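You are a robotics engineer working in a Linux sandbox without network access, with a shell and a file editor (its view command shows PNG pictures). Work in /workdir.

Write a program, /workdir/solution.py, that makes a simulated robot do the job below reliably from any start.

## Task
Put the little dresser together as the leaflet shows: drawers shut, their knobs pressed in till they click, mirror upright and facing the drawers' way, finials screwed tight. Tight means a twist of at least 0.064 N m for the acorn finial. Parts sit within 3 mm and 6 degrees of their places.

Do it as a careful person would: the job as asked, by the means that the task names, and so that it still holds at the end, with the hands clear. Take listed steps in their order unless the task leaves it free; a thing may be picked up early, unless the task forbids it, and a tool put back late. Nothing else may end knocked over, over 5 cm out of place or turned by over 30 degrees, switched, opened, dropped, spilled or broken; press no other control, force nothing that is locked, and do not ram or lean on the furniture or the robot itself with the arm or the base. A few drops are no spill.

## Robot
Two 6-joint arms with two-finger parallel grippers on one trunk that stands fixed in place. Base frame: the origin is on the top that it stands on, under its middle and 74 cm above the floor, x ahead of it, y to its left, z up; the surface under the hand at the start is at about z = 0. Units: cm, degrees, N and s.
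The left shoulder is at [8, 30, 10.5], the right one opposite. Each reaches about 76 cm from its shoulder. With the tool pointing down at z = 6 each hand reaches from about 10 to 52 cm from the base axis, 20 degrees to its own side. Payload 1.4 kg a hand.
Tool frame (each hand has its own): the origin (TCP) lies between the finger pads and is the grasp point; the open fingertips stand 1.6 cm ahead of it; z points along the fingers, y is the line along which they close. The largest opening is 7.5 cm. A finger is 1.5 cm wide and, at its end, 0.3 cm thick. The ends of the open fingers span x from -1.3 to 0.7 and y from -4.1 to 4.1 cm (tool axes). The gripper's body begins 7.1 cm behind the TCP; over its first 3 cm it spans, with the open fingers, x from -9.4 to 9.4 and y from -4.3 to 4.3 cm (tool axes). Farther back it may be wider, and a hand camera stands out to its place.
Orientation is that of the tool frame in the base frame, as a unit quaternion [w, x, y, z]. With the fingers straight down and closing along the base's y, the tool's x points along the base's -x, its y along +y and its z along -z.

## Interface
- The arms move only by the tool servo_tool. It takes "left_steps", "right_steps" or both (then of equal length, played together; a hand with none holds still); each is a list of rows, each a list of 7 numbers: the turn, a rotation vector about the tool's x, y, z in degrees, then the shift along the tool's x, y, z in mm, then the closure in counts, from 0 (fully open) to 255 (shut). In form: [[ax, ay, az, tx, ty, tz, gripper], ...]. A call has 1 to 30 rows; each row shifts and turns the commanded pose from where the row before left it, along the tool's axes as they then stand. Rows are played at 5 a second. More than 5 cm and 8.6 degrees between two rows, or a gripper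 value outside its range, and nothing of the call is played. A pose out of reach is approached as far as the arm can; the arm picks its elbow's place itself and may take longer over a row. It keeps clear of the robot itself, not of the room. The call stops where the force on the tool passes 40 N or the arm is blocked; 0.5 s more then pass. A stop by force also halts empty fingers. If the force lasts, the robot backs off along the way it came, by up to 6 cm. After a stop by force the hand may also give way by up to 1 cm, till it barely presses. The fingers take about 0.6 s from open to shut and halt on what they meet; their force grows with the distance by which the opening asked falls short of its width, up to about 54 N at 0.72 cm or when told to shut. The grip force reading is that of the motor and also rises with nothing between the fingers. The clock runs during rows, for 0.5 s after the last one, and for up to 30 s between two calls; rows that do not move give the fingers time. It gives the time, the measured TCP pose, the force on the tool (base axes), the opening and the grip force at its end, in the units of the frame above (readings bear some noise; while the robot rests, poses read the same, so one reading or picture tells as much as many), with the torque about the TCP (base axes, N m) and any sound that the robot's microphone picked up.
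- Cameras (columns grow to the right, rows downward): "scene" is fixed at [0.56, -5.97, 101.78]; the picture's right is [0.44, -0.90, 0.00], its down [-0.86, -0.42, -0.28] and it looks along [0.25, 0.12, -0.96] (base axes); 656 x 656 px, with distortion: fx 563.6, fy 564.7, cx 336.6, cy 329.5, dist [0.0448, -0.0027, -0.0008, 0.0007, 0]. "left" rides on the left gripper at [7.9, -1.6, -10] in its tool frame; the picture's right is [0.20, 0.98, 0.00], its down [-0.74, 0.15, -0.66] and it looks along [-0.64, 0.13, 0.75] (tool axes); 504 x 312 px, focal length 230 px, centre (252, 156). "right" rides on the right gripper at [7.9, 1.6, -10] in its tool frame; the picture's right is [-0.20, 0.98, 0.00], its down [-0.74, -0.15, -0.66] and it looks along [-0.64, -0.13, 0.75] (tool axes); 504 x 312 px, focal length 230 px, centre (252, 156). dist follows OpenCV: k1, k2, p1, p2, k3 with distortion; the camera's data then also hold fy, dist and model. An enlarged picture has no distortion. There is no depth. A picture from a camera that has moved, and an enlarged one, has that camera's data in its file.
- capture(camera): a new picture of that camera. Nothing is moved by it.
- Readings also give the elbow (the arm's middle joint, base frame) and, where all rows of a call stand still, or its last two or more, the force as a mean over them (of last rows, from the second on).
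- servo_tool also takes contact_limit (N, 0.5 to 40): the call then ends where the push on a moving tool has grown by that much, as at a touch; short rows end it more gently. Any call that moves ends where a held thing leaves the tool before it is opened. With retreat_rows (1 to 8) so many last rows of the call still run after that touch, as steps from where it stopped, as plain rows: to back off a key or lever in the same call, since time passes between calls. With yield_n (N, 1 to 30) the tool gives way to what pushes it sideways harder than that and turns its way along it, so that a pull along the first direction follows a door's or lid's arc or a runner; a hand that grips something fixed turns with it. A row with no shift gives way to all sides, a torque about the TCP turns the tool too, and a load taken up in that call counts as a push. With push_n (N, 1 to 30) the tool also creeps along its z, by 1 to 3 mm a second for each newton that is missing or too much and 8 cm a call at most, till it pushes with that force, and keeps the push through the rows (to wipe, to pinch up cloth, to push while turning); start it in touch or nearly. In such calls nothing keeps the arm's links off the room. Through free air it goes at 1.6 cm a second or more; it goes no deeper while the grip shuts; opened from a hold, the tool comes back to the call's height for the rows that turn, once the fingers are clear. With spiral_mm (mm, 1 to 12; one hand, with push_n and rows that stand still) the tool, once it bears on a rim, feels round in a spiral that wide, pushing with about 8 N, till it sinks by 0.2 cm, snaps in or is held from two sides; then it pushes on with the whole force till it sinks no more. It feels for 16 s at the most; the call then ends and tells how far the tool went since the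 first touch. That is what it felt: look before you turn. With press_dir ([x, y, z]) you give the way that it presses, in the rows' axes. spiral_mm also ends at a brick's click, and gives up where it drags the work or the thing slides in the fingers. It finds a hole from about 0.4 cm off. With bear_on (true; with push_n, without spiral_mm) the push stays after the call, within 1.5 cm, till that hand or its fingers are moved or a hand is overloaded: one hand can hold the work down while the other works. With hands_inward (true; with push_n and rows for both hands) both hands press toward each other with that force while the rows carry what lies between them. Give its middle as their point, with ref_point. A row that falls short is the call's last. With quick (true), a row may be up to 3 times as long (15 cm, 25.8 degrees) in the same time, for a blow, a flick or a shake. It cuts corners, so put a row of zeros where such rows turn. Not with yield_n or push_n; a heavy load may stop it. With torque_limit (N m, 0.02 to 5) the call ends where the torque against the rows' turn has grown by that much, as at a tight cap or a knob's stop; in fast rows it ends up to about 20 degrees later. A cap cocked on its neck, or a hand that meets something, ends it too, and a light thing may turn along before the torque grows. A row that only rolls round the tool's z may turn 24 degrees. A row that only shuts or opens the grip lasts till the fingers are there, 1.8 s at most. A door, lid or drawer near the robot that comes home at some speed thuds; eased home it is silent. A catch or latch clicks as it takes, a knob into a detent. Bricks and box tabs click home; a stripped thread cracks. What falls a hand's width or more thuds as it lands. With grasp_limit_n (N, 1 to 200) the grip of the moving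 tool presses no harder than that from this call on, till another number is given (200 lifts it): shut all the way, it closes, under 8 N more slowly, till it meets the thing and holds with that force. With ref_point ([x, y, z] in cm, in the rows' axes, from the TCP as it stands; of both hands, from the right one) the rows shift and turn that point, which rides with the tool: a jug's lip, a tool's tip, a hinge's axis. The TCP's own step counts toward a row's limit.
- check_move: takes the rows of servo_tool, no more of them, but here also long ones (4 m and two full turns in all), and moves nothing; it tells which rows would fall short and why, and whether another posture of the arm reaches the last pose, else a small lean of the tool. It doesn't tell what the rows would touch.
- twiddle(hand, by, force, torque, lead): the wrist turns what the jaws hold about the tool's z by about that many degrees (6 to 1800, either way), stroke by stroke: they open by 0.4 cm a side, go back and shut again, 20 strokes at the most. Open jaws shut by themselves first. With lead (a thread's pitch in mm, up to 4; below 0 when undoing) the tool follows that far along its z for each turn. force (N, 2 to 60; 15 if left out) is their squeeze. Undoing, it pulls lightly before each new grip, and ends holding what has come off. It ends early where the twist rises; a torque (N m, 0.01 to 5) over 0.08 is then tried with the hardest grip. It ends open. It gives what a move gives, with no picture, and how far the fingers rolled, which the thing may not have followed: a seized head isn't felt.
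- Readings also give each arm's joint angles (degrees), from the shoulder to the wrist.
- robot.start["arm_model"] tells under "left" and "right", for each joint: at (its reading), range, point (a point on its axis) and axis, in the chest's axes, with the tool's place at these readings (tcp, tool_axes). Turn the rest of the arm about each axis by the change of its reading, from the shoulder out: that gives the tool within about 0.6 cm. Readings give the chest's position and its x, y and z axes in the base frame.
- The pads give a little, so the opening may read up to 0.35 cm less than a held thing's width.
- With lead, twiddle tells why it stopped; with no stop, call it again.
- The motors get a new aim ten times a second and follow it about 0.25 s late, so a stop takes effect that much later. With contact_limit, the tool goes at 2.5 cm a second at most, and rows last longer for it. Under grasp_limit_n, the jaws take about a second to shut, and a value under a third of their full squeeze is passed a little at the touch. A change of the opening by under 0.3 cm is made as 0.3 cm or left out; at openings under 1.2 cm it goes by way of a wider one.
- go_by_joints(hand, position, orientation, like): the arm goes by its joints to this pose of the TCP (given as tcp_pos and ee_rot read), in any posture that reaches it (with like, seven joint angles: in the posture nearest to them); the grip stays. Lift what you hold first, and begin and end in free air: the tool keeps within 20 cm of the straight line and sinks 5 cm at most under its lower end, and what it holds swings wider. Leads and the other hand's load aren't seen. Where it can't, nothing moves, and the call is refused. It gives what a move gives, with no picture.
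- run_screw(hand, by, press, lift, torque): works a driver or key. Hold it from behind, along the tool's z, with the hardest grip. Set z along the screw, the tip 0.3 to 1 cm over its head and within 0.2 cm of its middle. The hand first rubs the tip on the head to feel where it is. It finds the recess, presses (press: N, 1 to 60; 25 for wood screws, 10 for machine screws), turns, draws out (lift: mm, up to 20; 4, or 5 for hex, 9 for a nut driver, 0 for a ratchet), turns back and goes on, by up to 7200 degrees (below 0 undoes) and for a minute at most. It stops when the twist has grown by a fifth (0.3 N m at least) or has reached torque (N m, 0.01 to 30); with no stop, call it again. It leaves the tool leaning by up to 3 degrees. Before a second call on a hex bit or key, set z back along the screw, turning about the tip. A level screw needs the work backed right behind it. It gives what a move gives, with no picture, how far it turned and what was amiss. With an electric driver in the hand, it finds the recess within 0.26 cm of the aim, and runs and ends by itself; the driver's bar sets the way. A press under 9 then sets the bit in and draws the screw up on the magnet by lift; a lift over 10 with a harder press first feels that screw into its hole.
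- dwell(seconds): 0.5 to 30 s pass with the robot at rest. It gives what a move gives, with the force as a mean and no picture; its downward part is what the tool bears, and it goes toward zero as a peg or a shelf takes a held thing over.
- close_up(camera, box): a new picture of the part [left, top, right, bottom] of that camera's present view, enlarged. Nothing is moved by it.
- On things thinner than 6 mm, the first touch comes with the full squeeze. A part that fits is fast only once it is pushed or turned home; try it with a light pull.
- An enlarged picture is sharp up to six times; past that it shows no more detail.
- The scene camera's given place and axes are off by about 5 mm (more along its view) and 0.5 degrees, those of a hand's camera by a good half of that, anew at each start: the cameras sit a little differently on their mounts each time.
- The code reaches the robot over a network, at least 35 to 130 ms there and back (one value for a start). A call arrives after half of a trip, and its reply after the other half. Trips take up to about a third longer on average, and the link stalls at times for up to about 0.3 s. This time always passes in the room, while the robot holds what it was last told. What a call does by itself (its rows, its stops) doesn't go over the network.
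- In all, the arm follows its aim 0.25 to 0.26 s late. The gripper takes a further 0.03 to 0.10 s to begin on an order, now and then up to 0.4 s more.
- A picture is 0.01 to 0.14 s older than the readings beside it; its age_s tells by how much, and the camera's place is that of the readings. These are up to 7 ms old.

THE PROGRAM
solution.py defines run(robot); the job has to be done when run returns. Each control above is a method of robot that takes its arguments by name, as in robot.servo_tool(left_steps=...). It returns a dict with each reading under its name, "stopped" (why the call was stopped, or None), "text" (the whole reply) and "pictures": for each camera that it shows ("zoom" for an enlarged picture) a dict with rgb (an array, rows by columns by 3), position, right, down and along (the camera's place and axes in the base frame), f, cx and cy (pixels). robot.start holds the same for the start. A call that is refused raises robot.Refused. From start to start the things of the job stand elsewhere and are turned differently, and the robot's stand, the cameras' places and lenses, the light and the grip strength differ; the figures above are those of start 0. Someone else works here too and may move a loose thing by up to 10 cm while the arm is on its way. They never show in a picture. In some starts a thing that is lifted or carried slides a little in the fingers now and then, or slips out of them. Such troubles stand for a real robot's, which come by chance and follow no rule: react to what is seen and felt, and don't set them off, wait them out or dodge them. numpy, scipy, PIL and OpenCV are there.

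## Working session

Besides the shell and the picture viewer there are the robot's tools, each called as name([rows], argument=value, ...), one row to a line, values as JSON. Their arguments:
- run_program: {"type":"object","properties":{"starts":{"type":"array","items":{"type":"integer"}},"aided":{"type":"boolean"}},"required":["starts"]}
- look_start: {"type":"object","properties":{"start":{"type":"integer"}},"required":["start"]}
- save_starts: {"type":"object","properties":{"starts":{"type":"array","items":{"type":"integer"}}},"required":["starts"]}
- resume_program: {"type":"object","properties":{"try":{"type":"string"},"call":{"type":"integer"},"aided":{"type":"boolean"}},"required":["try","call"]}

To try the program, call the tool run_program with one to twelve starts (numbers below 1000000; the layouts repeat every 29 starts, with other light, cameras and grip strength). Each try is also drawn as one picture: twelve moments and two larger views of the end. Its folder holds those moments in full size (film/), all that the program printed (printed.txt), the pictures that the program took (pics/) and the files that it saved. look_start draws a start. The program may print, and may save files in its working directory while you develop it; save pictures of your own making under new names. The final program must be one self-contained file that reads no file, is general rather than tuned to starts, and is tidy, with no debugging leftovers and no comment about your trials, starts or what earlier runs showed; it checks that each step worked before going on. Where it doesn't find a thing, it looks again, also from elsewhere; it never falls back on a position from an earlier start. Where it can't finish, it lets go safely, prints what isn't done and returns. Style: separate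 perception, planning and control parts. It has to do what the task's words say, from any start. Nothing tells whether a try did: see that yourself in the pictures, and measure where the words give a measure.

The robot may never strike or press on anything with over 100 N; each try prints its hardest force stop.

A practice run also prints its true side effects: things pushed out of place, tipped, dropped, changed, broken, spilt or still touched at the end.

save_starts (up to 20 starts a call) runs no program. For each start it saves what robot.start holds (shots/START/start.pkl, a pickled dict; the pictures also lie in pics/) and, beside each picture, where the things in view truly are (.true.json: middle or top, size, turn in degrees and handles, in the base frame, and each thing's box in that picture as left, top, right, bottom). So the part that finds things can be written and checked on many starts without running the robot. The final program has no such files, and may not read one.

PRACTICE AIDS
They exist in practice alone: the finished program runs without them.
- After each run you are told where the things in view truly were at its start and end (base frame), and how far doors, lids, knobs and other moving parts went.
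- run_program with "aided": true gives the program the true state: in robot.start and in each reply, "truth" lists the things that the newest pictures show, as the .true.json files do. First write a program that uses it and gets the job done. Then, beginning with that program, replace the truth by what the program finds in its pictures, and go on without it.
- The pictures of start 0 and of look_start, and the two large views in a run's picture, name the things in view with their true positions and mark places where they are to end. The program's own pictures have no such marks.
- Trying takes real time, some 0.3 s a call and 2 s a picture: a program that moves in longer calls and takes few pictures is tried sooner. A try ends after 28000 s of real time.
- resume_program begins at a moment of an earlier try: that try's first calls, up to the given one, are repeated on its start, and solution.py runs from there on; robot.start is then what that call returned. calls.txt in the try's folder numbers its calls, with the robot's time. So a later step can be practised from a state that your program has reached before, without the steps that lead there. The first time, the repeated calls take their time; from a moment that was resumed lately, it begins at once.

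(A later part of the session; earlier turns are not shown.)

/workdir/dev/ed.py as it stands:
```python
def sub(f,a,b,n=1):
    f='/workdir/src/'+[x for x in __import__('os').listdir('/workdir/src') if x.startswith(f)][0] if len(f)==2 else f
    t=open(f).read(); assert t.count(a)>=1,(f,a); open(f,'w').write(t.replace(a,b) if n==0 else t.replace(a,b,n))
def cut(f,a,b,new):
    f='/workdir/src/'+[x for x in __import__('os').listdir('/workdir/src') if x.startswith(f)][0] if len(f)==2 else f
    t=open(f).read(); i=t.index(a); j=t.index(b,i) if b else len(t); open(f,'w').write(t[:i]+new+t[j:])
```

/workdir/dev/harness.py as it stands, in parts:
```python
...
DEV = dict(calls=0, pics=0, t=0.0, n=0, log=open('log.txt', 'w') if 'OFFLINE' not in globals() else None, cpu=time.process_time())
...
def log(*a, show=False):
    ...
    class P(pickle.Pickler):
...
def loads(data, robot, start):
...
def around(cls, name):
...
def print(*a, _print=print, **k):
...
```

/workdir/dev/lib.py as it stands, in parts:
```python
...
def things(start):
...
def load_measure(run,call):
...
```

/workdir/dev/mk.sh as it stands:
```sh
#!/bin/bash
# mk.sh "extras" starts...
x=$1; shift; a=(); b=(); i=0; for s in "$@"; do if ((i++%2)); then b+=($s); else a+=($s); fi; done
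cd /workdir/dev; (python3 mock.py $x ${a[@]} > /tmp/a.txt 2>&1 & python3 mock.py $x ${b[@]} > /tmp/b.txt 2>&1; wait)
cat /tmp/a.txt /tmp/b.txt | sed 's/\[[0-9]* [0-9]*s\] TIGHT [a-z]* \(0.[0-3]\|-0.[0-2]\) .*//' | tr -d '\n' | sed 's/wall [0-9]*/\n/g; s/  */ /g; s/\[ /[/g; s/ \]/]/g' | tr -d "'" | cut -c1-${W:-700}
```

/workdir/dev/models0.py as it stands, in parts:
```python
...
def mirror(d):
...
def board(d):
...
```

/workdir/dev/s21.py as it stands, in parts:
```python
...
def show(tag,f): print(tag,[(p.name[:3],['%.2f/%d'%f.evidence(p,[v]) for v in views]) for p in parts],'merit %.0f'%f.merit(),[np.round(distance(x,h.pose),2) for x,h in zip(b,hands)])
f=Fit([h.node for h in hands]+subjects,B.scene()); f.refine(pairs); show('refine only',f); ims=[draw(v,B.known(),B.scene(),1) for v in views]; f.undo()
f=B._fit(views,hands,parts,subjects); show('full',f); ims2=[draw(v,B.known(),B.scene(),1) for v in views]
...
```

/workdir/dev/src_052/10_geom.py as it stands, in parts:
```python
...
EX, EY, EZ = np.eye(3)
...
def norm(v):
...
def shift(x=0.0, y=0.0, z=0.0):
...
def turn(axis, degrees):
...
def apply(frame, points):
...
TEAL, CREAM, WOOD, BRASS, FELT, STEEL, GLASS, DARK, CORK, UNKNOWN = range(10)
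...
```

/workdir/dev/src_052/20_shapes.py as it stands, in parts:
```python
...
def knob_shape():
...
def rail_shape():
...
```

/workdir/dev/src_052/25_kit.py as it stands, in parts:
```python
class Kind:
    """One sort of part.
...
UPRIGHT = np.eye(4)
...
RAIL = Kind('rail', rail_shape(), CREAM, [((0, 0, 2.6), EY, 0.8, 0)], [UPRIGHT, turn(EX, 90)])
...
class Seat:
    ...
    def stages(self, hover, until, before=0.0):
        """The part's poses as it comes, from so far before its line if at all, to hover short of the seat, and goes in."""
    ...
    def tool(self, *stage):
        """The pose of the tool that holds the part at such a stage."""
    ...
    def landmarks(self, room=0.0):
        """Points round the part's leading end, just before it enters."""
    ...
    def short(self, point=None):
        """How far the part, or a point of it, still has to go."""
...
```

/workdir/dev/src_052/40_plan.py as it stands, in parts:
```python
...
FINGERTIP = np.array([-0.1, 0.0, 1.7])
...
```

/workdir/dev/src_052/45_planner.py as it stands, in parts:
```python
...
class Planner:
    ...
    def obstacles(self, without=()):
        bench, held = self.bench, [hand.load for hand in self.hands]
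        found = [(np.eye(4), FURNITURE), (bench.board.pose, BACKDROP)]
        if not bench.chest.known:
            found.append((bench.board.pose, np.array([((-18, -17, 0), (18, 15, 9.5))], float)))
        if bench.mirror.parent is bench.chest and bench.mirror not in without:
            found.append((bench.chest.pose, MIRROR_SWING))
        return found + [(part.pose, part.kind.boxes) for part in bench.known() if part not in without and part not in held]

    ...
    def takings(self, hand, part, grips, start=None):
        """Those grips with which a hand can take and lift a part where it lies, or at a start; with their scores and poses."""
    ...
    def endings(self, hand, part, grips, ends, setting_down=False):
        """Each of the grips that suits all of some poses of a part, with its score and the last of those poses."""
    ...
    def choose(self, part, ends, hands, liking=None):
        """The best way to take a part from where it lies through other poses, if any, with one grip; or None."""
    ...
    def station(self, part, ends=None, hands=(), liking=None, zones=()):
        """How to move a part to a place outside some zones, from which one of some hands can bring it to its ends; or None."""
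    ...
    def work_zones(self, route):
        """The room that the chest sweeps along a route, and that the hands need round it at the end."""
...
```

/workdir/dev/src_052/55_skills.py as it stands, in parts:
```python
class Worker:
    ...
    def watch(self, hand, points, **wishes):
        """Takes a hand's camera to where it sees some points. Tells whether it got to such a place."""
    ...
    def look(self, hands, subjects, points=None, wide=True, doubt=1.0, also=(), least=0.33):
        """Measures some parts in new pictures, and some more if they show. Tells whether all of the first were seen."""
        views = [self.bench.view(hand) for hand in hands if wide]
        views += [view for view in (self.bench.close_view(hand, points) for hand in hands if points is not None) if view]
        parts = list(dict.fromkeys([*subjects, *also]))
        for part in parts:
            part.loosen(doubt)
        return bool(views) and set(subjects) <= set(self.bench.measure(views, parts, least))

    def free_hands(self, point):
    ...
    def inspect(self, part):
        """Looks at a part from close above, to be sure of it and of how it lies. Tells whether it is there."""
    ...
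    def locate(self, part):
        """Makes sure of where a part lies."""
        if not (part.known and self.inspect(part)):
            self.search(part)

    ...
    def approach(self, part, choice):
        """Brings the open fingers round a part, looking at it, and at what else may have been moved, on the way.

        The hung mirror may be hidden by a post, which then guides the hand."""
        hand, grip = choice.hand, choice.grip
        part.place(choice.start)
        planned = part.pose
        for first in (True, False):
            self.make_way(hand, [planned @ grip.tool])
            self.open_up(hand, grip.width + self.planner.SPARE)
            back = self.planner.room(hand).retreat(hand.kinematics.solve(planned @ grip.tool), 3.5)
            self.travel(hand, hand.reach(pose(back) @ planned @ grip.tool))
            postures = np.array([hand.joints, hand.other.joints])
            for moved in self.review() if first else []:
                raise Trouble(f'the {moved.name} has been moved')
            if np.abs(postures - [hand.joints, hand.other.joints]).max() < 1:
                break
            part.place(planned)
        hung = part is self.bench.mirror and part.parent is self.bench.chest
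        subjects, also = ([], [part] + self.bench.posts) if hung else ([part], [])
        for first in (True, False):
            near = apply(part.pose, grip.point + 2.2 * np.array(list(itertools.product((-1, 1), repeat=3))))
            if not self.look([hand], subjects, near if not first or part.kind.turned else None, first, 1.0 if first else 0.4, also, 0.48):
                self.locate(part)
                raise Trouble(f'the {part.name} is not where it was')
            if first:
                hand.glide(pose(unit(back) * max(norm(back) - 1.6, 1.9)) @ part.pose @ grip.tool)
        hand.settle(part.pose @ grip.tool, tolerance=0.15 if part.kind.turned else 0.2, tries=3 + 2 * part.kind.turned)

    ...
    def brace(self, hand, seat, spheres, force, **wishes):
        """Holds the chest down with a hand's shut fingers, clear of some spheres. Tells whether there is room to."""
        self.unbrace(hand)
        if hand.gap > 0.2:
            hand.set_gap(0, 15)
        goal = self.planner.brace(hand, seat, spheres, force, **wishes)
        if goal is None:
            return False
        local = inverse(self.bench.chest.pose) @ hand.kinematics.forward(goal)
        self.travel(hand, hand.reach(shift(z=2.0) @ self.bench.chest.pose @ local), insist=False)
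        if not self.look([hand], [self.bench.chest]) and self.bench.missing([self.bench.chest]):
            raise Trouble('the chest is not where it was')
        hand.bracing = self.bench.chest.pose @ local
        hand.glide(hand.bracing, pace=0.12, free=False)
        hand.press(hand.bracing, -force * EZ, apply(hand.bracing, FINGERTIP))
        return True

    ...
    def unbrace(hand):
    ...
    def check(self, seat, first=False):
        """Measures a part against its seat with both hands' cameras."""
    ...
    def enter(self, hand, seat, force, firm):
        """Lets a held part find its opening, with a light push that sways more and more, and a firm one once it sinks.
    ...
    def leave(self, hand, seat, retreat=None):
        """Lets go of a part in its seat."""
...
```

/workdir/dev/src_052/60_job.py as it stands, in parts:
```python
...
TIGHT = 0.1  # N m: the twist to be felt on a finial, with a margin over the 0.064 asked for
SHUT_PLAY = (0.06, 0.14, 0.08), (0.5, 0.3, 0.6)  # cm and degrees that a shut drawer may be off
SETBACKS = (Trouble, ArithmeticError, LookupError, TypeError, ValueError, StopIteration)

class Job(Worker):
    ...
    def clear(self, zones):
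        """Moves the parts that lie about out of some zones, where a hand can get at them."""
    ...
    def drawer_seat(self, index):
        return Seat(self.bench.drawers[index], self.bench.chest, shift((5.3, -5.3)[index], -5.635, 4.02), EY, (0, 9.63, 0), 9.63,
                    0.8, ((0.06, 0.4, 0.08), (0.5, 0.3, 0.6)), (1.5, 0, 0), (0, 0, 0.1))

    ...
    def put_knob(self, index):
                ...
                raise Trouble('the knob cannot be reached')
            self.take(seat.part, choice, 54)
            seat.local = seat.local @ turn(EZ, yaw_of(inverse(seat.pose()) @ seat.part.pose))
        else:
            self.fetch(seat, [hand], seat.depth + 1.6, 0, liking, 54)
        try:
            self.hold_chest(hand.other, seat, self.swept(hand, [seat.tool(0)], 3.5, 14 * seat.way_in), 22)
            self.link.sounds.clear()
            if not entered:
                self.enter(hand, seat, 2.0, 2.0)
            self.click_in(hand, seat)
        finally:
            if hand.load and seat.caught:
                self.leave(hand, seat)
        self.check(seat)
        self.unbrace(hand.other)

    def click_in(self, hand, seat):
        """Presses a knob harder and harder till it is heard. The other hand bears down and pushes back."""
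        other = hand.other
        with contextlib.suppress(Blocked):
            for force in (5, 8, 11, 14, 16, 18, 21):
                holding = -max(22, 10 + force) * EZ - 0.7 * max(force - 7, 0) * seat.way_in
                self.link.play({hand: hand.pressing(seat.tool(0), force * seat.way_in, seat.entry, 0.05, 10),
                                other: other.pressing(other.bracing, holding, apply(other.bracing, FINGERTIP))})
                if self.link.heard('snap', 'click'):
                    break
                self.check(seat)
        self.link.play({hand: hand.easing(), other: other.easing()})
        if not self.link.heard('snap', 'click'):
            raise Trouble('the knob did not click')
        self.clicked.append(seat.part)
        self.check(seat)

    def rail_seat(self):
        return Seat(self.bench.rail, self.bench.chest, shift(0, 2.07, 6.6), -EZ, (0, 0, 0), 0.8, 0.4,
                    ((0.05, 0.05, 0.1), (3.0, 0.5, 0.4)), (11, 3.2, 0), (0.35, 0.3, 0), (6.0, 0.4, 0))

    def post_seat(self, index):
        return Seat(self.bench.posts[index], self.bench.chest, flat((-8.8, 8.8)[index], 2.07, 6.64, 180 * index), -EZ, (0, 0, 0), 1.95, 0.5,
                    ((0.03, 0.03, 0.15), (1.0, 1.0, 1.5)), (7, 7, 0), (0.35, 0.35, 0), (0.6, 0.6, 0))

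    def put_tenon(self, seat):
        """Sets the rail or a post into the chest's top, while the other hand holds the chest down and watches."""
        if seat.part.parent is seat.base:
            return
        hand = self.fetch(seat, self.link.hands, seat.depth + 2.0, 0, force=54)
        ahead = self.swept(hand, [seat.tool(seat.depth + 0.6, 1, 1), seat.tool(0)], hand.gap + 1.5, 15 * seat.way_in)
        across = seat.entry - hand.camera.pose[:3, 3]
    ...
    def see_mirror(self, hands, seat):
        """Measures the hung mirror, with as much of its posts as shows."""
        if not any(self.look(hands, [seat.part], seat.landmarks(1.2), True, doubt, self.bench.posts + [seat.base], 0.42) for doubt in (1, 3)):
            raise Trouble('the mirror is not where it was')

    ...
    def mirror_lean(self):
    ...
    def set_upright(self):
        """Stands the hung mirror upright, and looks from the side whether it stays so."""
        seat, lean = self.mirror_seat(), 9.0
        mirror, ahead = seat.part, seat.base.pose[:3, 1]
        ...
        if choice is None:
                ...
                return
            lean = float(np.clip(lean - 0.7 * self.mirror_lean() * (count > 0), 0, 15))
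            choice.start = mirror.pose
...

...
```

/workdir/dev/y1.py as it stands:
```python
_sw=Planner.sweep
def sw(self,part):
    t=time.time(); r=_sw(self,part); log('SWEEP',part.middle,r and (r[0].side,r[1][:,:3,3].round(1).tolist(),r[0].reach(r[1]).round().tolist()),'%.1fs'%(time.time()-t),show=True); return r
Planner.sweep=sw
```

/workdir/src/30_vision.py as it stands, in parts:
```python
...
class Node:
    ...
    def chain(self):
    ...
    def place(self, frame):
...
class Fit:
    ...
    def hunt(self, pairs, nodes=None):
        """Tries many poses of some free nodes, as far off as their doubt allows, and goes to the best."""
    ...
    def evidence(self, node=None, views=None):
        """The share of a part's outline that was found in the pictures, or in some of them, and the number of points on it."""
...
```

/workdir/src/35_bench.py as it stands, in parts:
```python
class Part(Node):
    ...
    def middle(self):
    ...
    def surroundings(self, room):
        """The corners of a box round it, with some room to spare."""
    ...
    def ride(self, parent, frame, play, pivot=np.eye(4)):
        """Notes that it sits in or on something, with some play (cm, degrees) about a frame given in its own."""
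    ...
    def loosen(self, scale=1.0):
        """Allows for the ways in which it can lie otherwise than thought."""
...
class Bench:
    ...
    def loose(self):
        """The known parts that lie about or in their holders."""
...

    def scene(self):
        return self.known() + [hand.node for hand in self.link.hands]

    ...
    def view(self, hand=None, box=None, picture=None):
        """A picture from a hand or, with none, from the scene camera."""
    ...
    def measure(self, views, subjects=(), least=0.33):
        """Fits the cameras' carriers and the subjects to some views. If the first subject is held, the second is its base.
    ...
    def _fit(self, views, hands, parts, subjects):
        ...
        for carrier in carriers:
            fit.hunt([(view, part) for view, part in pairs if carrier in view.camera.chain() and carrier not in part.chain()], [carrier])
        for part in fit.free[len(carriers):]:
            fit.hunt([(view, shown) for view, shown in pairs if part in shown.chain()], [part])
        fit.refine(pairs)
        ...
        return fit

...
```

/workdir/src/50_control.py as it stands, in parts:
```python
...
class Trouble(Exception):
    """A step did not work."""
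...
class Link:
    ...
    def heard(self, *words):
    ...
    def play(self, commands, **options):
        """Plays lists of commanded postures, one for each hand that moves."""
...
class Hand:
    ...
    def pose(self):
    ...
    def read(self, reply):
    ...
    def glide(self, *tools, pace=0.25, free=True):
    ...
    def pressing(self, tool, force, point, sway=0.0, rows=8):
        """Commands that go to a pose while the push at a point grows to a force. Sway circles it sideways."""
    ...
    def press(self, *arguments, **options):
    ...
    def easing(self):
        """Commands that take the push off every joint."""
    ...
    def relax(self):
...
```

```bash
cd /workdir/dev; cat > e64.py <<'EOF'
from ed import *
sub('35','''    def scene(self):''','''    def swings(self, part):
        """Tells whether a part is the mirror, hung in its cradles."""
        return part is self.mirror and part.parent is self.chest

    def scene(self):''')
sub('35','''            fit.hunt([(view, part) for view, part in pairs if carrier in view.camera.chain() and carrier not in part.chain()], [carrier])
''','''            fit.hunt([(view, part) for view, part in pairs
                      if carrier in view.camera.chain() and carrier not in part.chain() and not self.swings(part)], [carrier])
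''')
sub('45','if bench.mirror.parent is bench.chest and bench.mirror not in without:','if bench.swings(bench.mirror) and bench.mirror not in without:')
sub('55','''        """Measures some parts in new pictures, and some more if they show. Tells whether all of the first were seen."""''',
'''        """Measures some parts in new pictures, and some more if they show. Tells whether any was seen, and all of the first."""''')
sub('55','''        return bool(views) and set(subjects) <= set(self.bench.measure(views, parts, least))
''','''        seen = self.bench.measure(views, parts, least) if views else []
        return bool(seen) and set(subjects) <= set(seen)
''')
sub('55','''        """Makes sure of where a part lies."""
        if not (part.known and self.inspect(part)):''','''        """Makes sure of where a part lies, unless it hangs."""
        if not (self.bench.swings(part) or part.known and self.inspect(part)):''')
sub('55','''        The hung mirror may be hidden by a post, which then guides the hand."""''','''        The hung mirror may be hidden by a post or a finial, which then guides the hand."""''')
sub('55','''        hung = part is self.bench.mirror and part.parent is self.bench.chest
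        subjects, also = ([], [part] + self.bench.posts) if hung else ([part], [])
''','''        subjects, also = ([], [part] + self.bench.posts + self.bench.finials) if self.bench.swings(part) else ([part], [])
''')
sub('55','''        hand.press(hand.bracing, -force * EZ, apply(hand.bracing, FINGERTIP))
        return True''','''        spot = apply(hand.bracing, FINGERTIP)
        for push in (6, force):
            hand.press(hand.bracing, -push * EZ, spot, rows=6)
            if norm(apply(hand.pose, FINGERTIP) - spot) > 0.9:
                raise Trouble('the fingers find no hold on the chest')
        return True''')
sub('60','''        if not any(self.look(hands, [seat.part], seat.landmarks(1.2), True, doubt, self.bench.posts + [seat.base], 0.42) for doubt in (1, 3)):''',
'''        standing = [part for part in self.bench.posts + self.bench.finials if seat.base in part.chain()] + [seat.base]
        if not any(self.look(hands, [seat.part], seat.landmarks(1.2), True, doubt, standing, 0.42) for doubt in (1, 3)):''')
sub('60','''            lean = float(np.clip(lean - 0.7''','''            if not count and self.watch(hand, mirror.surroundings(0), toward=2 * (seat.pose() @ choice.grip.tool)[:3, 2]):
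                self.look([hand], [], also=[mirror, seat.base] + self.bench.posts + self.bench.finials)
            lean = float(np.clip(lean - 0.7''')
cut('60','''            if not entered:
                self.enter(hand, seat, 2.0, 2.0)''','''    def rail_seat(self):''','''            if not entered:
                self.enter(hand, seat, 2.0, 2.0)
            entered = True
            self.click_in(hand, seat)
        finally:
            if hand.load and (seat.caught or entered and seat.short() < seat.depth - 0.15):
                self.leave(hand, seat)
        self.check(seat)
        self.unbrace(hand.other)

    def click_in(self, hand, seat):
        """Presses a knob home: till it is heard to click or, should that go unheard, till it bears a light pull."""
        for forces in ((5, 8, 11, 14), (11, 14, 16, 18, 21)):
            with contextlib.suppress(Blocked):
                self.press_knob(hand, seat, forces)
            self.link.play({arm: arm.easing() for arm in self.link.hands})
            if self.link.heard('snap', 'click') or self.bears_pull(hand, seat):
                self.clicked.append(seat.part)
                return self.check(seat, first=True)
        raise Trouble('the knob did not click')

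    def press_knob(self, hand, seat, forces):
        """Presses harder and harder, till there is a click or the chest gives way. The other hand bears down and pushes back."""
        other, start = hand.other, seat.entry
        for force in forces:
            holding = -max(22, 10 + force) * EZ - 0.7 * max(force - 7, 0) * seat.way_in
            pushing = hand.pressing(seat.tool(0), force * seat.way_in, seat.entry, 0.05, 10)
            self.link.play({hand: np.vstack([pushing] + [pushing[-1]] * 4),
                            other: other.pressing(other.bracing, holding, apply(other.bracing, FINGERTIP))})
            if self.link.heard('snap', 'click'):
                return
            self.check(seat, first=force > 8)
            if norm(seat.entry - start) > 0.7:
                return

    def bears_pull(self, hand, seat):
        """Tells whether a light pull on a knob draws its drawer along. Both are then pushed back."""
        drawer, shut, home = seat.base, seat.base.local, hand.pose
        hand.glide(pose(-0.6 * seat.way_in) @ home, pace=0.06, free=False)
        drawn = (home - hand.pose)[:3, 3] @ seat.way_in
        drawer.ride(drawer.parent, pose(-drawn / 2 * seat.way_in) @ drawer.pose, OPEN_PLAY, drawer.pivot)
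        try:
            self.check(seat, first=True)
            return drawn > 0.35 and seat.short() < 0.2
        finally:
            drawer.local, drawer.play = shut, SHUT_PLAY
            hand.press(home, 4 * seat.way_in, seat.entry, 0.1, 12)
            hand.relax()

''')
sub('60','''SHUT_PLAY = (0.06, 0.14, 0.08), (0.5, 0.3, 0.6)  # cm and degrees that a shut drawer may be off
''','''OPEN_PLAY = (0.06, 0.4, 0.08), (0.5, 0.3, 0.6)  # cm and degrees that a drawer may be off in its runners
SHUT_PLAY = (0.06, 0.14, 0.08), (0.5, 0.3, 0.6)  # and once it is shut
''')
sub('60','''                    0.8, ((0.06, 0.4, 0.08), (0.5, 0.3, 0.6)), (1.5, 0, 0), (0, 0, 0.1))''','''                    0.8, OPEN_PLAY, (1.5, 0, 0), (0, 0, 0.1))''')
EOF
python3 e64.py; cat > x2.py <<'EOF'
from lib import *
run,call=sys.argv[1].split('@'); job,views,subjects=load_measure(run,int(call)); B=job.bench
subjects+=B.finials
for p in B.finials: p.loosen()
r=B.measure(views,subjects,0.42); f=B.last_fit; print([(p.name,'%.2f/%d'%f.evidence(p)) for p in subjects+[B.board]],job.mirror_lean())
EOF
python3 x2.py 052_start36@1205; python3 s21.py 052_start36@1205; for s in 24 53 82; do grep -E "TROUBLE|FAILED" ../runs/052_start$s/log.txt | cut -c1-150 | head -8; done
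```

```text
[('mirror', '0.60/572'), ('post', '0.66/65'), ('post', '0.50/84'), ('chest', '0.73/173'), ('finial', '0.70/135'), ('finial', '0.74/232'), ('board', '0.78/320')] -11.590353930328193
refine only [('mir', ['0.36/230', '0.26/320']), ('pos', ['0.61/12', '0.69/54']), ('pos', ['0.44/63', '0.53/30']), ('che', ['0.61/117', '0.88/53']), ('boa', ['0.79/160', '0.80/160'])] merit 236 [array([0.31, 0.67])]
full [('mir', ['0.60/254', '0.60/320']), ('pos', ['0.58/16', '0.69/50']), ('pos', ['0.42/59', '0.61/26']), ('che', ['0.65/116', '0.95/56']), ('boa', ['0.79/160', '0.78/160'])] merit 382 [array([0.31, 0.7 ])]
[82 205s] TROUBLE chest: the knob has been moved < set_chest take approach
[258 457s] TROUBLE knob 1: the mirror has been moved < put_knob fetch pick_up take approach
[326 551s] TROUBLE knob 2: the knob cannot be brought into reach < put_knob fetch pick_up nudge
[338 554s] TROUBLE knob 2: the knob cannot be brought into reach < put_knob fetch pick_up nudge
[350 558s] TROUBLE knob 2: the knob cannot be brought into reach < put_knob fetch pick_up nudge
[362 563s] TROUBLE knob 2: the knob cannot be brought into reach < put_knob fetch pick_up nudge
[374 568s] TROUBLE knob 2: the knob cannot be brought into reach < put_knob fetch pick_up nudge
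[386 572s] TROUBLE knob 2: the knob cannot be brought into reach < put_knob fetch pick_up nudge
[140 360s] TROUBLE chest: the knob has been moved < set_chest take approach
[346 651s] TROUBLE knob 2: the knob cannot be brought into reach < put_knob fetch pick_up nudge
[358 654s] TROUBLE knob 2: the knob cannot be brought into reach < put_knob fetch pick_up nudge
[370 659s] TROUBLE knob 2: the knob cannot be brought into reach < put_knob fetch pick_up nudge
[382 663s] TROUBLE knob 2: the knob cannot be brought into reach < put_knob fetch pick_up nudge
[394 667s] TROUBLE knob 2: the knob cannot be brought into reach < put_knob fetch pick_up nudge
[406 671s] TROUBLE knob 2: the knob cannot be brought into reach < put_knob fetch pick_up nudge
[418 676s] TROUBLE knob 2: the knob cannot be brought into reach < put_knob fetch pick_up nudge
[68 157s] TROUBLE chest: the knob has been moved < set_chest take approach
[370 550s] TROUBLE rail: the rail cannot be brought into reach < put_tenon fetch pick_up nudge
[386 565s] TROUBLE rail: the rail cannot be brought into reach < put_tenon fetch pick_up nudge
[402 579s] TROUBLE rail: the rail cannot be brought into reach < put_tenon fetch pick_up nudge
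[418 594s] TROUBLE rail: the rail cannot be brought into reach < put_tenon fetch pick_up nudge
[434 608s] TROUBLE rail: the rail cannot be brought into reach < put_tenon fetch pick_up nudge
[450 624s] TROUBLE rail: the rail cannot be brought into reach < put_tenon fetch pick_up nudge
[466 638s] TROUBLE rail: the rail cannot be brought into reach < put_tenon fetch pick_up nudge
```

```bash
cd /workdir/dev; sed -n 1,53p ../src/25_kit.py | cut -c1-175; cat > x3.py <<'EOF'
from lib import *
for a in sys.argv[1:]:
    run,call=a.split('@'); f=[x for x in sorted(glob.glob(f'/workdir/runs/{run}/m*.pkl')) if int(x[-8:-4])<=int(call)][-1]
    job,views,subjects=loads(open(f,'rb').read(),None,None); DEV['job']=job; B=job.bench; P=job.planner
    print(a,f[-9:],'board',B.board.pose[:3,3].round(1))
    for p in B.loose()[1:]: print('  ',p.name,p.parent and p.parent.name,p.middle.round(1),p.pose[:3,2].round(2),[len(P.takings(h,p,p.kind.grips+p.kind.rough_grips)) for h in job.link.hands])
EOF
python3 x3.py 052_start24@326 052_start53@346 052_start82@370;  python3 -c "
import json
for l in open('/workdir/runs/052_start82/truth.txt'):
    c,t,T=json.loads(l)
    if c<372: last=globals().get('last',{}); last.update({(n,round(p[0]/3),round(p[1]/3)):(p,y,ti) for n,p,y,ti in T if ('rail' in n or 'mirror' in n) and c>330})
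print(last)"
```

```text
class Kind:
    """One sort of part.

    Holds are (point, closing axis, width, cost) in its frame; a turned part can be spun about its z to suit them.
    Rough holds are good only for moving it. Attitudes are the poses in which it may lie, with its middle over the origin of a level top."""

    def __init__(self, name, shape, colour, holds=(), attitudes=(), turned=False, boxes=None, rough=(),
                 depths=(0.3, 0.7, 1.0, 1.25)):
        self.name, self.shape, self.colour, self.turned = name, shape, colour, turned
        self.boxes = shape.boxes if boxes is None else np.array(boxes, float)
        lattice = np.vstack([np.stack(np.meshgrid(*(np.linspace(a, b, int((b - a) / 1.5) + 2) for a, b in zip(*corners))),
                                      -1).reshape(-1, 3) for corners in self.boxes])
        if turned:
            lattice = shape.corners
        lattice = lattice[np.unique(np.round(lattice / 0.5), axis=0, return_index=True)[1]]
        self.beads = np.c_[lattice, np.zeros(len(lattice))]
        self.attitudes = [self.lying(attitude) for attitude in attitudes]
        self.head = np.array(holds[0][0], float) if turned else shape.middle
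        self.grips, self.rough_grips = ([Grip(np.array(point, float), sign * unit(axis), angle, depth, width, cost)
                                         for point, axis, width, cost in some for sign in (1, -1)[:2 - (turned and not axis[2])]
                                         for angle in range(0, 360, step) for depth in depths]
                                        for some, step in ((holds, 5), (rough, 10)))

    def headings(self, step):
        """Its attitudes, turned about the vertical in steps of some degrees."""
        return [turn(EZ, yaw) @ attitude for attitude in self.attitudes
                for yaw in ([0] if self.turned and abs(attitude[2, 2]) > 0.99 else range(0, 360, step))]

    def lying(self, attitude):
        middle = apply(attitude, self.shape.middle)
        return shift(-middle[0], -middle[1], -apply(attitude, np.vstack([self.beads[:, :3], self.shape.corners]))[:, 2].min()) @ attitude


class Grip:
    """A pose of the tool in a part's frame. The hold's point lies between the pads, by depth ahead of the TCP."""

    def __init__(self, point, axis, angle, depth, width, cost):
        self.point, self.axis, self.width, self.cost = point, axis, width, cost + 0.5 * depth
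        ahead = unit(axis * axis[2] - EZ + 1e-6 * EX * axis[2])
        self.tool = pose(point, np.c_[np.cross(axis, ahead), axis, ahead]) @ turn(EY, angle) @ shift(0.3 - 0.3 * depth, 0, -depth)


UPRIGHT = np.eye(4)
BOARD = Kind('board', board_shape(), CORK)
CHEST = Kind('chest', chest_shape(), TEAL, [((x, 2.07, 8.35), axis, 2.96, 0) for x in (-8.8, 8.8) for axis in (EX, EY)],
             [UPRIGHT], boxes=[*chest_shape().boxes, ((-10.5, -5.0, 0), (10.5, 5.0, 1.22))])
DRAWER = Kind('drawer', drawer_shape(), FELT, [((0, -0.25, 0.7), EY, 1.5, 0)], [turn(EX, -1.6)])
KNOB = Kind('knob', knob_shape(), BRASS, [((0, 0, -1.5), EY, 2.0, 0)], [turn(EX, 90)], turned=True, depths=(1.42,))
RAIL = Kind('rail', rail_shape(), CREAM, [((0, 0, 2.6), EY, 0.8, 0)], [UPRIGHT, turn(EX, 90)])
POST = Kind('post', post_shape(), TEAL, [((0, 0, 11.6), EY, 1.58, 0), ((0, 0, 13.6), EY, 1.58, 0.35), ((0, 0, 13.7), EX, 1.58, 0.5)],
            [turn(EX, 90), turn(EX, -90), turn(EY, -90)])
052_start24@326 m0326.pkl board [30.5  0.9 -0. ]
   knob None [26.1 42.4  1.1] [ 0.98 -0.22 -0.  ] [0, 0]
   rail board [ 26.6 -22.4   2.3] [ 0. -0.  1.] [0, 99]
   post board [ 19.9 -16.5   8.4] [ 0. -0.  1.] [117, 141]
   post board [ 19.5 -22.5   8.4] [ 0. -0.  1.] [11, 62]
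   mirror board [ 34.5 -23.1   7.8] [-0.02  0.    1.  ] [65, 581]
   finial None [ 25.2 -37.4   1.2] [ 0.97  0.23 -0.02] [0, 209]
   finial None [ -5.  -31.    1.5] [-0.21  0.98  0.  ] [0, 10]
052_start53@346 m0346.pkl board [31.7  1.2 -0. ]
   knob None [26.9 42.8  1.1] [ 0.98 -0.21 -0.01] [0, 0]
   rail board [ 27.8 -22.1   2.4] [0. 0. 1.] [0, 0]
   post board [ 21.1 -16.1   8.4] [0. 0. 1.] [125, 142]
   post board [ 20.7 -22.1   8.4] [0. 0. 1.] [12, 74]
   mirror board [ 33.6 -23.    7.4] [-0.33  0.02  0.94] [72, 955]
   finial None [ -5.2 -30.5   1.3] [-0.21  0.98  0.  ] [0, 17]
052_start82@370 m0370.pkl board [31.8 -0.2  0. ]
   rail board [ 27.3 -23.7   2.3] [-0.27  0.02  0.96] [0, 21]
   post board [ 20.2 -17.3   8.3] [-0.13 -0.    0.99] [117, 146]
   post board [ 19.8 -23.4   8.3] [-0.13  0.01  0.99] [20, 111]
   mirror board [ 33.4 -23.8   7.5] [-0.3   0.02  0.95] [71, 941]
   finial None [ -4.6 -31.1   1.5] [-0.21  0.98  0.02] [0, 12]
   finial None [ 26.  -38.4   1.4] [0.97 0.22 0.04] [0, 227]
{('scalloped rail', 9, -8): ([28.0, -23.2, 2.4], -94.0, 16), ('mirror post', 7, -6): ([20.9, -17.1, 8.3], -94.0, 7), ('mirror post', 7, -8): ([20.5, -23.1, 8.3], 86.0, 7), ('arched mirror', 11, -8): ([34.3, -23.5, 7.6], -94.0, 18)}
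```

```bash
cd /workdir/dev; grep -n -A12 "def rail_shape" ../src/20_shapes.py | head -14; grep -n -A5 "def knob_shape" ../src/20_shapes.py; cat > x4.py <<'EOF'
from lib import *
for a in sys.argv[1:]:
    run,call=a.split('@'); f=[x for x in sorted(glob.glob(f'/workdir/runs/{run}/m*.pkl')) if int(x[-8:-4])<=int(call)][-1]
    job,views,subjects=loads(open(f,'rb').read(),None,None); DEV['job']=job; B=job.bench; P=job.planner; P.failures.clear()
    p=B.rail; seat=job.rail_seat(); ends=seat.stages(seat.depth+2,0)
    if '53' in run: p.place(p.pose@shift(y=16/70)@turn(EX,16))
    h=job.link.right
    for g,(s,st) in list(P.takings(h,p,p.kind.grips).items())[::5]: print((st@g.tool)[:3,2].round(2),(st@g.tool)[:3,0].round(2),round(s,2))
    print('endings',len(P.endings(h,p,p.kind.grips,ends)),P.choose(p,ends,job.link.hands))
    for xs in ((),(3.5,-3.5),(6,-6)):
        K=Kind('rail',rail_shape(),CREAM,[((0,0,2.6),EY,0.8,0)],rough=[((x,0,2.2),EY,0.8,1) for x in xs]); RAIL.rough_grips=K.rough_grips
        t=time.time(); c=P.station(p,ends,job.link.hands,None,P.work_zones([])[:1]); print(xs,[len(P.takings(h,p,K.rough_grips)) for h in job.link.hands] if xs else '',c and (c.hand.side,c.grip.point,(c.start@c.grip.tool)[:3,2].round(2),c.end[:3,3].round(1),c.end[:3,2].round(2)),'%.1fs'%(time.time()-t))
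EOF
python3 x4.py 052_start82@370 052_start53@346
```

```text
32:def rail_shape():
33-    pieces, angles = [], np.linspace(0, np.pi, 9)
34-    for start, end, top in ((-6.0, -4.02, 3.0), (-4.02, -1.56, 3.2), (-1.56, 1.56, 3.5), (1.56, 4.02, 3.2), (4.02, 6.0, 3.0)):
35-        arc = np.c_[(start + end) / 2 + (end - start) / 2 * np.cos(angles), 1.83 + (top - 1.83) * np.sin(angles)]
36-        pieces += prism(np.vstack([[(end, 0)], arc, [(start, 0)]]), 1, -0.4, 0.4, CREAM)
37-    return Shape(pieces)
38-
39-
40-def post_shape():
41-    pieces = box(span(0.6), span(0.6), (0, 2.03), WOOD)
42-    for heights in ((2.03, 4.12), (10.25, 14.45)):
43-        pieces += box(span(0.784), span(0.784), heights, TEAL)
44-    pieces += lathe([(0.78, 4.12), (0.48, 4.63), (0.77, 5.42), (0.81, 5.73), (0.7, 7.09), (0.51, 9.3), (0.71, 9.64),
27:def knob_shape():
28-    return Shape(lathe([(0.45, -2.28), (1.0, -2.01), (1.0, -1.01), (0.48, -0.71), (0.46, -0.39), (0.66, -0.2), (0.66, 0),
29-                        (0.27, 0), (0.27, 0.73), (0.18, 0.88)], BRASS))
30-
31-
32-def rail_shape():
[ 0.28  0.24 -0.93] [-0.    0.97  0.25] 3.34
[ 0.28  0.32 -0.9 ] [-0.03  0.94  0.33] 3.51
[ 0.27  0.48 -0.83] [-0.07  0.87  0.48] 3.47
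[ 0.26  0.56 -0.79] [-0.1   0.83  0.55] 3.47
[ 0.23 -0.36 -0.9 ] [-0.16 -0.93  0.33] 3.19
endings 28 None
()  None 0.8s
(3.5, -3.5) [0, 13] ('right', array([3.5, 0. , 2.2]), array([ 0.26, -0.19, -0.95]), array([ 41.4, -20.9,   0.6]), array([ 0., -0.,  1.])) 1.1s
(6, -6) [0, 33] ('right', array([6. , 0. , 2.2]), array([ 0.26, -0.19, -0.95]), array([19.4,  0.7,  0.6]), array([ 0., -0.,  1.])) 0.5s
[ 0.28  0.41 -0.87] [-0.06  0.91  0.41] 3.18
[ 0.27  0.48 -0.83] [-0.08  0.87  0.48] 3.35
[ 0.26  0.56 -0.79] [-0.11  0.83  0.55] 3.36
endings 32 None
()  None 0.7s
(3.5, -3.5) [0, 10] ('right', array([3.5, 0. , 2.2]), array([ 0.28,  0.16, -0.95]), array([ 41. , -26.4,   0.6]), array([0., 0., 1.])) 1.0s
(6, -6) [0, 30] ('right', array([6. , 0. , 2.2]), array([ 0.25,  0.63, -0.74]), array([19.2,  2. ,  0.6]), array([0., 0., 1.])) 0.5s
```

```bash
cd /workdir/dev; cat > e65.py <<'EOF'
from ed import *
sub('25',"""[((0, 0, 2.6), EY, 0.8, 0)], [UPRIGHT, turn(EX, 90)])""","""[((0, 0, 2.6), EY, 0.8, 0)], [UPRIGHT, turn(EX, 90)],
            rough=[((x, 0, 2.2), EY, 0.8, 0.3 * abs(x)) for x in (-5, -2.8, 2.8, 5)])""")
EOF
python3 e65.py; cat > x5.py <<'EOF'
from lib import *
job,views,subjects=loads(open('/workdir/runs/052_start24/m0326.pkl','rb').read(),None,None); DEV['job']=job; B=job.bench; P=job.planner; P.failures.clear()
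p=[k for k in B.knobs if k.parent is None][0]; h=job.link.left; F=p.pose
K=Kind('knob', knob_shape(), BRASS, [((0, 0, -1.5), EY, 2.0, 0)], [turn(EX, 90)], turned=True, rough=[((0,0,-0.7),EZ,3.16,1.5)])
for y in (41.2,41.5,41.8,42.1,42.4,42.8):
    p.place(shift(27.7-apply(F,p.shape.middle)[0],y-apply(F,p.shape.middle)[1])@F); print(y,len(P.takings(h,p,p.kind.grips)),len(P.takings(h,p,K.rough_grips)))
print([(t['centre'],t['yaw']) for st in (24,53,82,111) for t in things(st) if 'knob' in t['name']])
EOF
python3 x5.py; grep -E " find knob True| orient knob" ../runs/052_start82/log.txt | tail -4 | cut -c1-120; grep -h knob ../runs/052_start{24,53,82}/truth.txt | grep -oE '"brass drawer knob", \[2[0-9.]*, 4[0-9.]*, [0-9.]*\]' | sort | uniq -c | sort -rn | head -5
```

```text
41.2 8 8
41.5 7 0
41.8 4 0
42.1 1 0
42.4 0 0
42.8 0 0
[([27.7, 41.8, 1.0], 77.0), ([35.1, 26.5, 1.6], 89.0), ([27.7, 41.8, 1.0], 77.0), ([35.1, 26.5, 1.6], 89.0), ([27.7, 41.8, 1.0], 77.0), ([35.1, 26.5, 1.6], 89.0), ([27.7, 41.8, 1.0], 77.0), ([35.1, 26.5, 1.6], 89.0)]
[63 146s]  find knob True 0.76 [27.41 41.55  1.01] cpu 0.7
[66 151s]  orient knob 0.73 [27.34 41.47  1.06] [ 0.97 -0.23 -0.  ] was [ 0.97 -0.2  -0.1 ]
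[220 367s]  orient knob 0.78 [34.74 26.13  1.58] [1.   0.02 0.03] was [1.   0.01 0.02]
[277 437s]  orient knob 0.79 [27.39 41.44  1.1 ] [ 0.97 -0.23 -0.01] was [ 0.98 -0.2  -0.02]
   1106 "brass drawer knob", [27.7, 41.8, 1.0]
      2 "brass drawer knob", [27.8, 41.8, 4.1]
      1 "brass drawer knob", [27.7, 41.8, 2.3]
```

```bash
cd /workdir/dev; cat > t5.py <<'EOF'
@around(Job, 'bears_pull')
def _(old, self, hand, seat):
    r = old(self, hand, seat); log(' PULL', r, show=True); return r

@around(Job, 'press_knob')
def _(old, self, hand, seat, forces):
    if seat.part is self.bench.knobs[0] and forces[0] == 5: forces = (3,)
    DEV['deaf'] = seat.part is self.bench.knobs[1]
    return old(self, hand, seat, forces)

@around(Link, 'heard')
def _(old, self, *words):
    return old(self, *words) and not (DEV.get('deaf') and 'snap' in words)
EOF
cat mock.py | cut -c1-220 | head -82
```

```text
from lib import *
# belief is truth: checks planning only
class Mock:
    class Refused(Exception): pass
    def __init__(s,st): s.start=pickle.load(open(f'/workdir/shots/{st}/start.pkl','rb')); s.t=0
    def go_by_joints(s,**k): return {}
    def servo_tool(s,**k):
        r={'stopped':None}; job=DEV['job']; n=0
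        for h in job.link.hands:
            rows=k.get(h.side+'_steps')
            if rows:
                n=len(rows); assert n<=30
                for row in rows:
                    assert norm(row[:3])<=8.6 and norm(row[3:6])<=50,row
                    s.cmd[h]=displaced(s.cmd[h],np.r_[np.array(row[3:6])/10,np.radians(row[:3])])
                q=h.kinematics.solve(s.cmd[h]); a=np.zeros(7); a[JOINTS]=q*h.kinematics.signs+SQUARE
                r[h.side+'_joint angles']=a; g=7.5*(1-rows[-1][6]/255)
                r[h.side+'_finger_gap']=max(g,s.width.get(h,0)-0.1)
                if g>s.width.get(h,0)+0.3 and h.gap<g-0.3: s.width[h]=0
        s.t+=n*0.2+0.6; r['t']=s.t; r.update(left_force=0,right_force=0,text=''); r['heard']='snap'; return r
Hand.bending=lambda self,*a: np.zeros(6)
Leads.lead=lambda self,w: 0*self.values[:,1]*w
Worker.look=lambda self,hands,subjects,*a,**k: DEV.__setitem__('pics',DEV['pics']+len(hands)) or True
_take=Worker.take
def take(self,part,choice,*a,**k):
    R=self.link.robot; sg=Hand.set_gap
    def set_gap(h,gap,force=None):
        if gap==0: R.width[h]=choice.grip.width
        sg(h,gap,force)
    Hand.set_gap=set_gap
    try: return _take(self,part,choice,*a,**k)
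    finally: Hand.set_gap=sg
Worker.take=take
_follow=Hand.follow
def follow(self,way,pace=1.0,free=True):
    P=DEV['job'].planner; room=P.room(self); B=P.bench
    room.obstacles=room.obstacles[:2]; g=room.clearance(paced(self.kinematics,np.vstack([self.posture,way]),1.0))
    if g.min()<0.4:
        import inspect; log('TIGHT',self.side,g.min().round(1),[f.function for f in inspect.stack()[1:9] if f.function not in ('_','<lambda>','glide','run','<module>')],show=True)
    return _follow(self,way,pace,free)
Hand.follow=follow
def survey(self):
    B=self.bench; T=things(DEV['st']); R=self.link.robot
    R.cmd={h:h.command.copy() for h in self.link.hands}; R.width={}
    B.board.lay(truepose([t for t in T if 'board' in t['name']][0])); B.chest.lay(truepose([t for t in T if 'chest' in t['name']][0]))
    for part,(_,home,cm,dg) in zip(B.kit,KIT): part.ride(B.board,B.board.pose@home,(cm,dg))
    for f,t in zip(B.finials,[t for t in T if 'finial' in t['name']]): f.lay(truepose(t)); f.lay(B.resting(f))
Job.survey=survey
Mock.dwell=lambda s,**k: {'left_moment':[0,0,0.3*(DEV.get('sq',0)>10)],'right_moment':[0,0,0.3*(DEV.get('sq',0)>10)]}
Bench.missing=lambda self,parts: []
Bench.follow_load=lambda self,hand: 0.0
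def inspect(self,part):
    if not any(self.watch(h,part.surroundings(1.5),toward=-2*EZ,blind=9.0) for h in self.free_hands(part.middle)): log('NOVIEW',part.name,show=True)
    return True
Worker.inspect=lambda self,part: (inspect(self,part), self.bench.lodge(part) if part.kind is KNOB and part.parent is None else 0)[0]
_stroke=Worker.stroke
def stroke(self,hand,finial,swing,sq):
    DEV['sq']=sq; R=self.link.robot; sg=Hand.set_gap
    if len(swing)<18 and finial.local[2,3]>14.9: log('SWING',len(swing),show=True)
    def set_gap(h,gap,force=None):
        if gap==0: R.width[h]=2.4
        sg(h,gap,force)
    Hand.set_gap=set_gap
    try: return _stroke(self,hand,finial,swing,sq)
    finally: Hand.set_gap=sg; finial.local[2,3]=14.45
Worker.stroke=stroke
_move=Worker.move
def move(self,part,choice):
    if choice: log('MOVE',part.name,choice.hand.side,apply(inverse(self.bench.board.pose),[part.middle,choice.end[:3,3]])[:,:2].round().tolist(),show=True)
    _move(self,part,choice)
Worker.move=move
_up=Job.set_upright
def up(self):
    m=self.bench.mirror; m.local=m.local@turn_about(MIRROR_PINS,EX,-9); _up(self)
Job.set_upright=up

if __name__=='__main__':
    DEV['verbose']='-v' in sys.argv
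    for a in sys.argv[1:]:
        if a.endswith('.py'): exec(open(a).read())
    for st in [int(a) for a in sys.argv[1:] if a.isdigit()] or range(20):
        DEV.update(st=st,calls=0,pics=0,t=0,cpu=time.process_time()); print('S%d'%st,end=' '); run(Mock(st))
```

```bash
cd /workdir/dev; W=300 ./mk.sh "y1.py" 0 3 7 12 24 19; cat build.py
```

```text
S0 [73 160s] MOVE knob left [[-32.0, 0.0], [1.0, -12.0]][115 261s] MOVE knob left [[-32.0, -8.0], [0.0, -13.0]][419 1050s] end pics 167 cpu 21 
S7 [110 246s] MOVE knob left [[-32.0, -8.0], [-32.0, 1.0]][262 635s] MOVE finial left [[24.0, -17.0], [-1.0, -14.0]][430 1060s] end pics 170 cpu 26 
S24 [100 225s] MOVE knob left [[-32.0, -8.0], [-31.0, 1.0]][305 736s] MOVE finial right [[34.0, -34.0], [0.0, -14.0]][413 1025s] end pics 167 cpu 25 
S3 [102 241s] MOVE knob left [[-31.0, -8.0], [-31.0, 1.0]][311 772s] MOVE finial right [[39.0, -15.0], [0.0, -11.0]][417 1052s] end pics 167 cpu 27 
S12 [28 63s] TIGHT right -0.5 [travel, brace, hold_chest, put_drawer, attempt][108 241s] MOVE knob left [[-32.0, -8.0], [-32.0, 1.0]][249 590s] MOVE finial right [[26.0, -6.0], [-1.0, -11.0]][334 800s] MOVE finial right [[30.0, -15.0], [0.0, -12.0]][443 1098s] end pics 173 cpu 36 
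S19 [2 10s] MOVE finial right [[14.0, -1.0], [32.0, -7.0]][118 279s] MOVE knob left [[-32.0, -8.0], [-31.0, 1.0]][419 1054s] end pics 167 cpu 23 
import sys,glob,base64,zlib,re
# usage: build.py final | [last=STEP] [resume=runs/X/state_name_call.pkl] [extra.py ...]
t=''.join(open(f).read() for f in sorted(glob.glob('/workdir/src/*.py')))
if 'final' not in sys.argv:
    t+=open('/workdir/dev/harness.py').read()
    for a in sys.argv[1:]:
        if a.startswith('last='): t+='\nLAST=%r\n'%a[5:]
        elif a.startswith('first='): t+='\nFIRST=%r\n'%a[6:]
        elif a.startswith('resume='):
            f=glob.glob(a[7:]+'*')[0]; c=int(re.findall(r'(\d+)\.pkl',f)[0]); print(f,'call',c)
            t+='\nRESUME=%r\nRESUME_CALL=%d\n'%(base64.b64encode(zlib.compress(open(f,'rb').read())).decode(),c)
        else: t+='\n'+open(a).read()
open('/workdir/solution.py','w').write(t.rstrip('\n')+'\n'); compile(t,'solution.py','exec')
```

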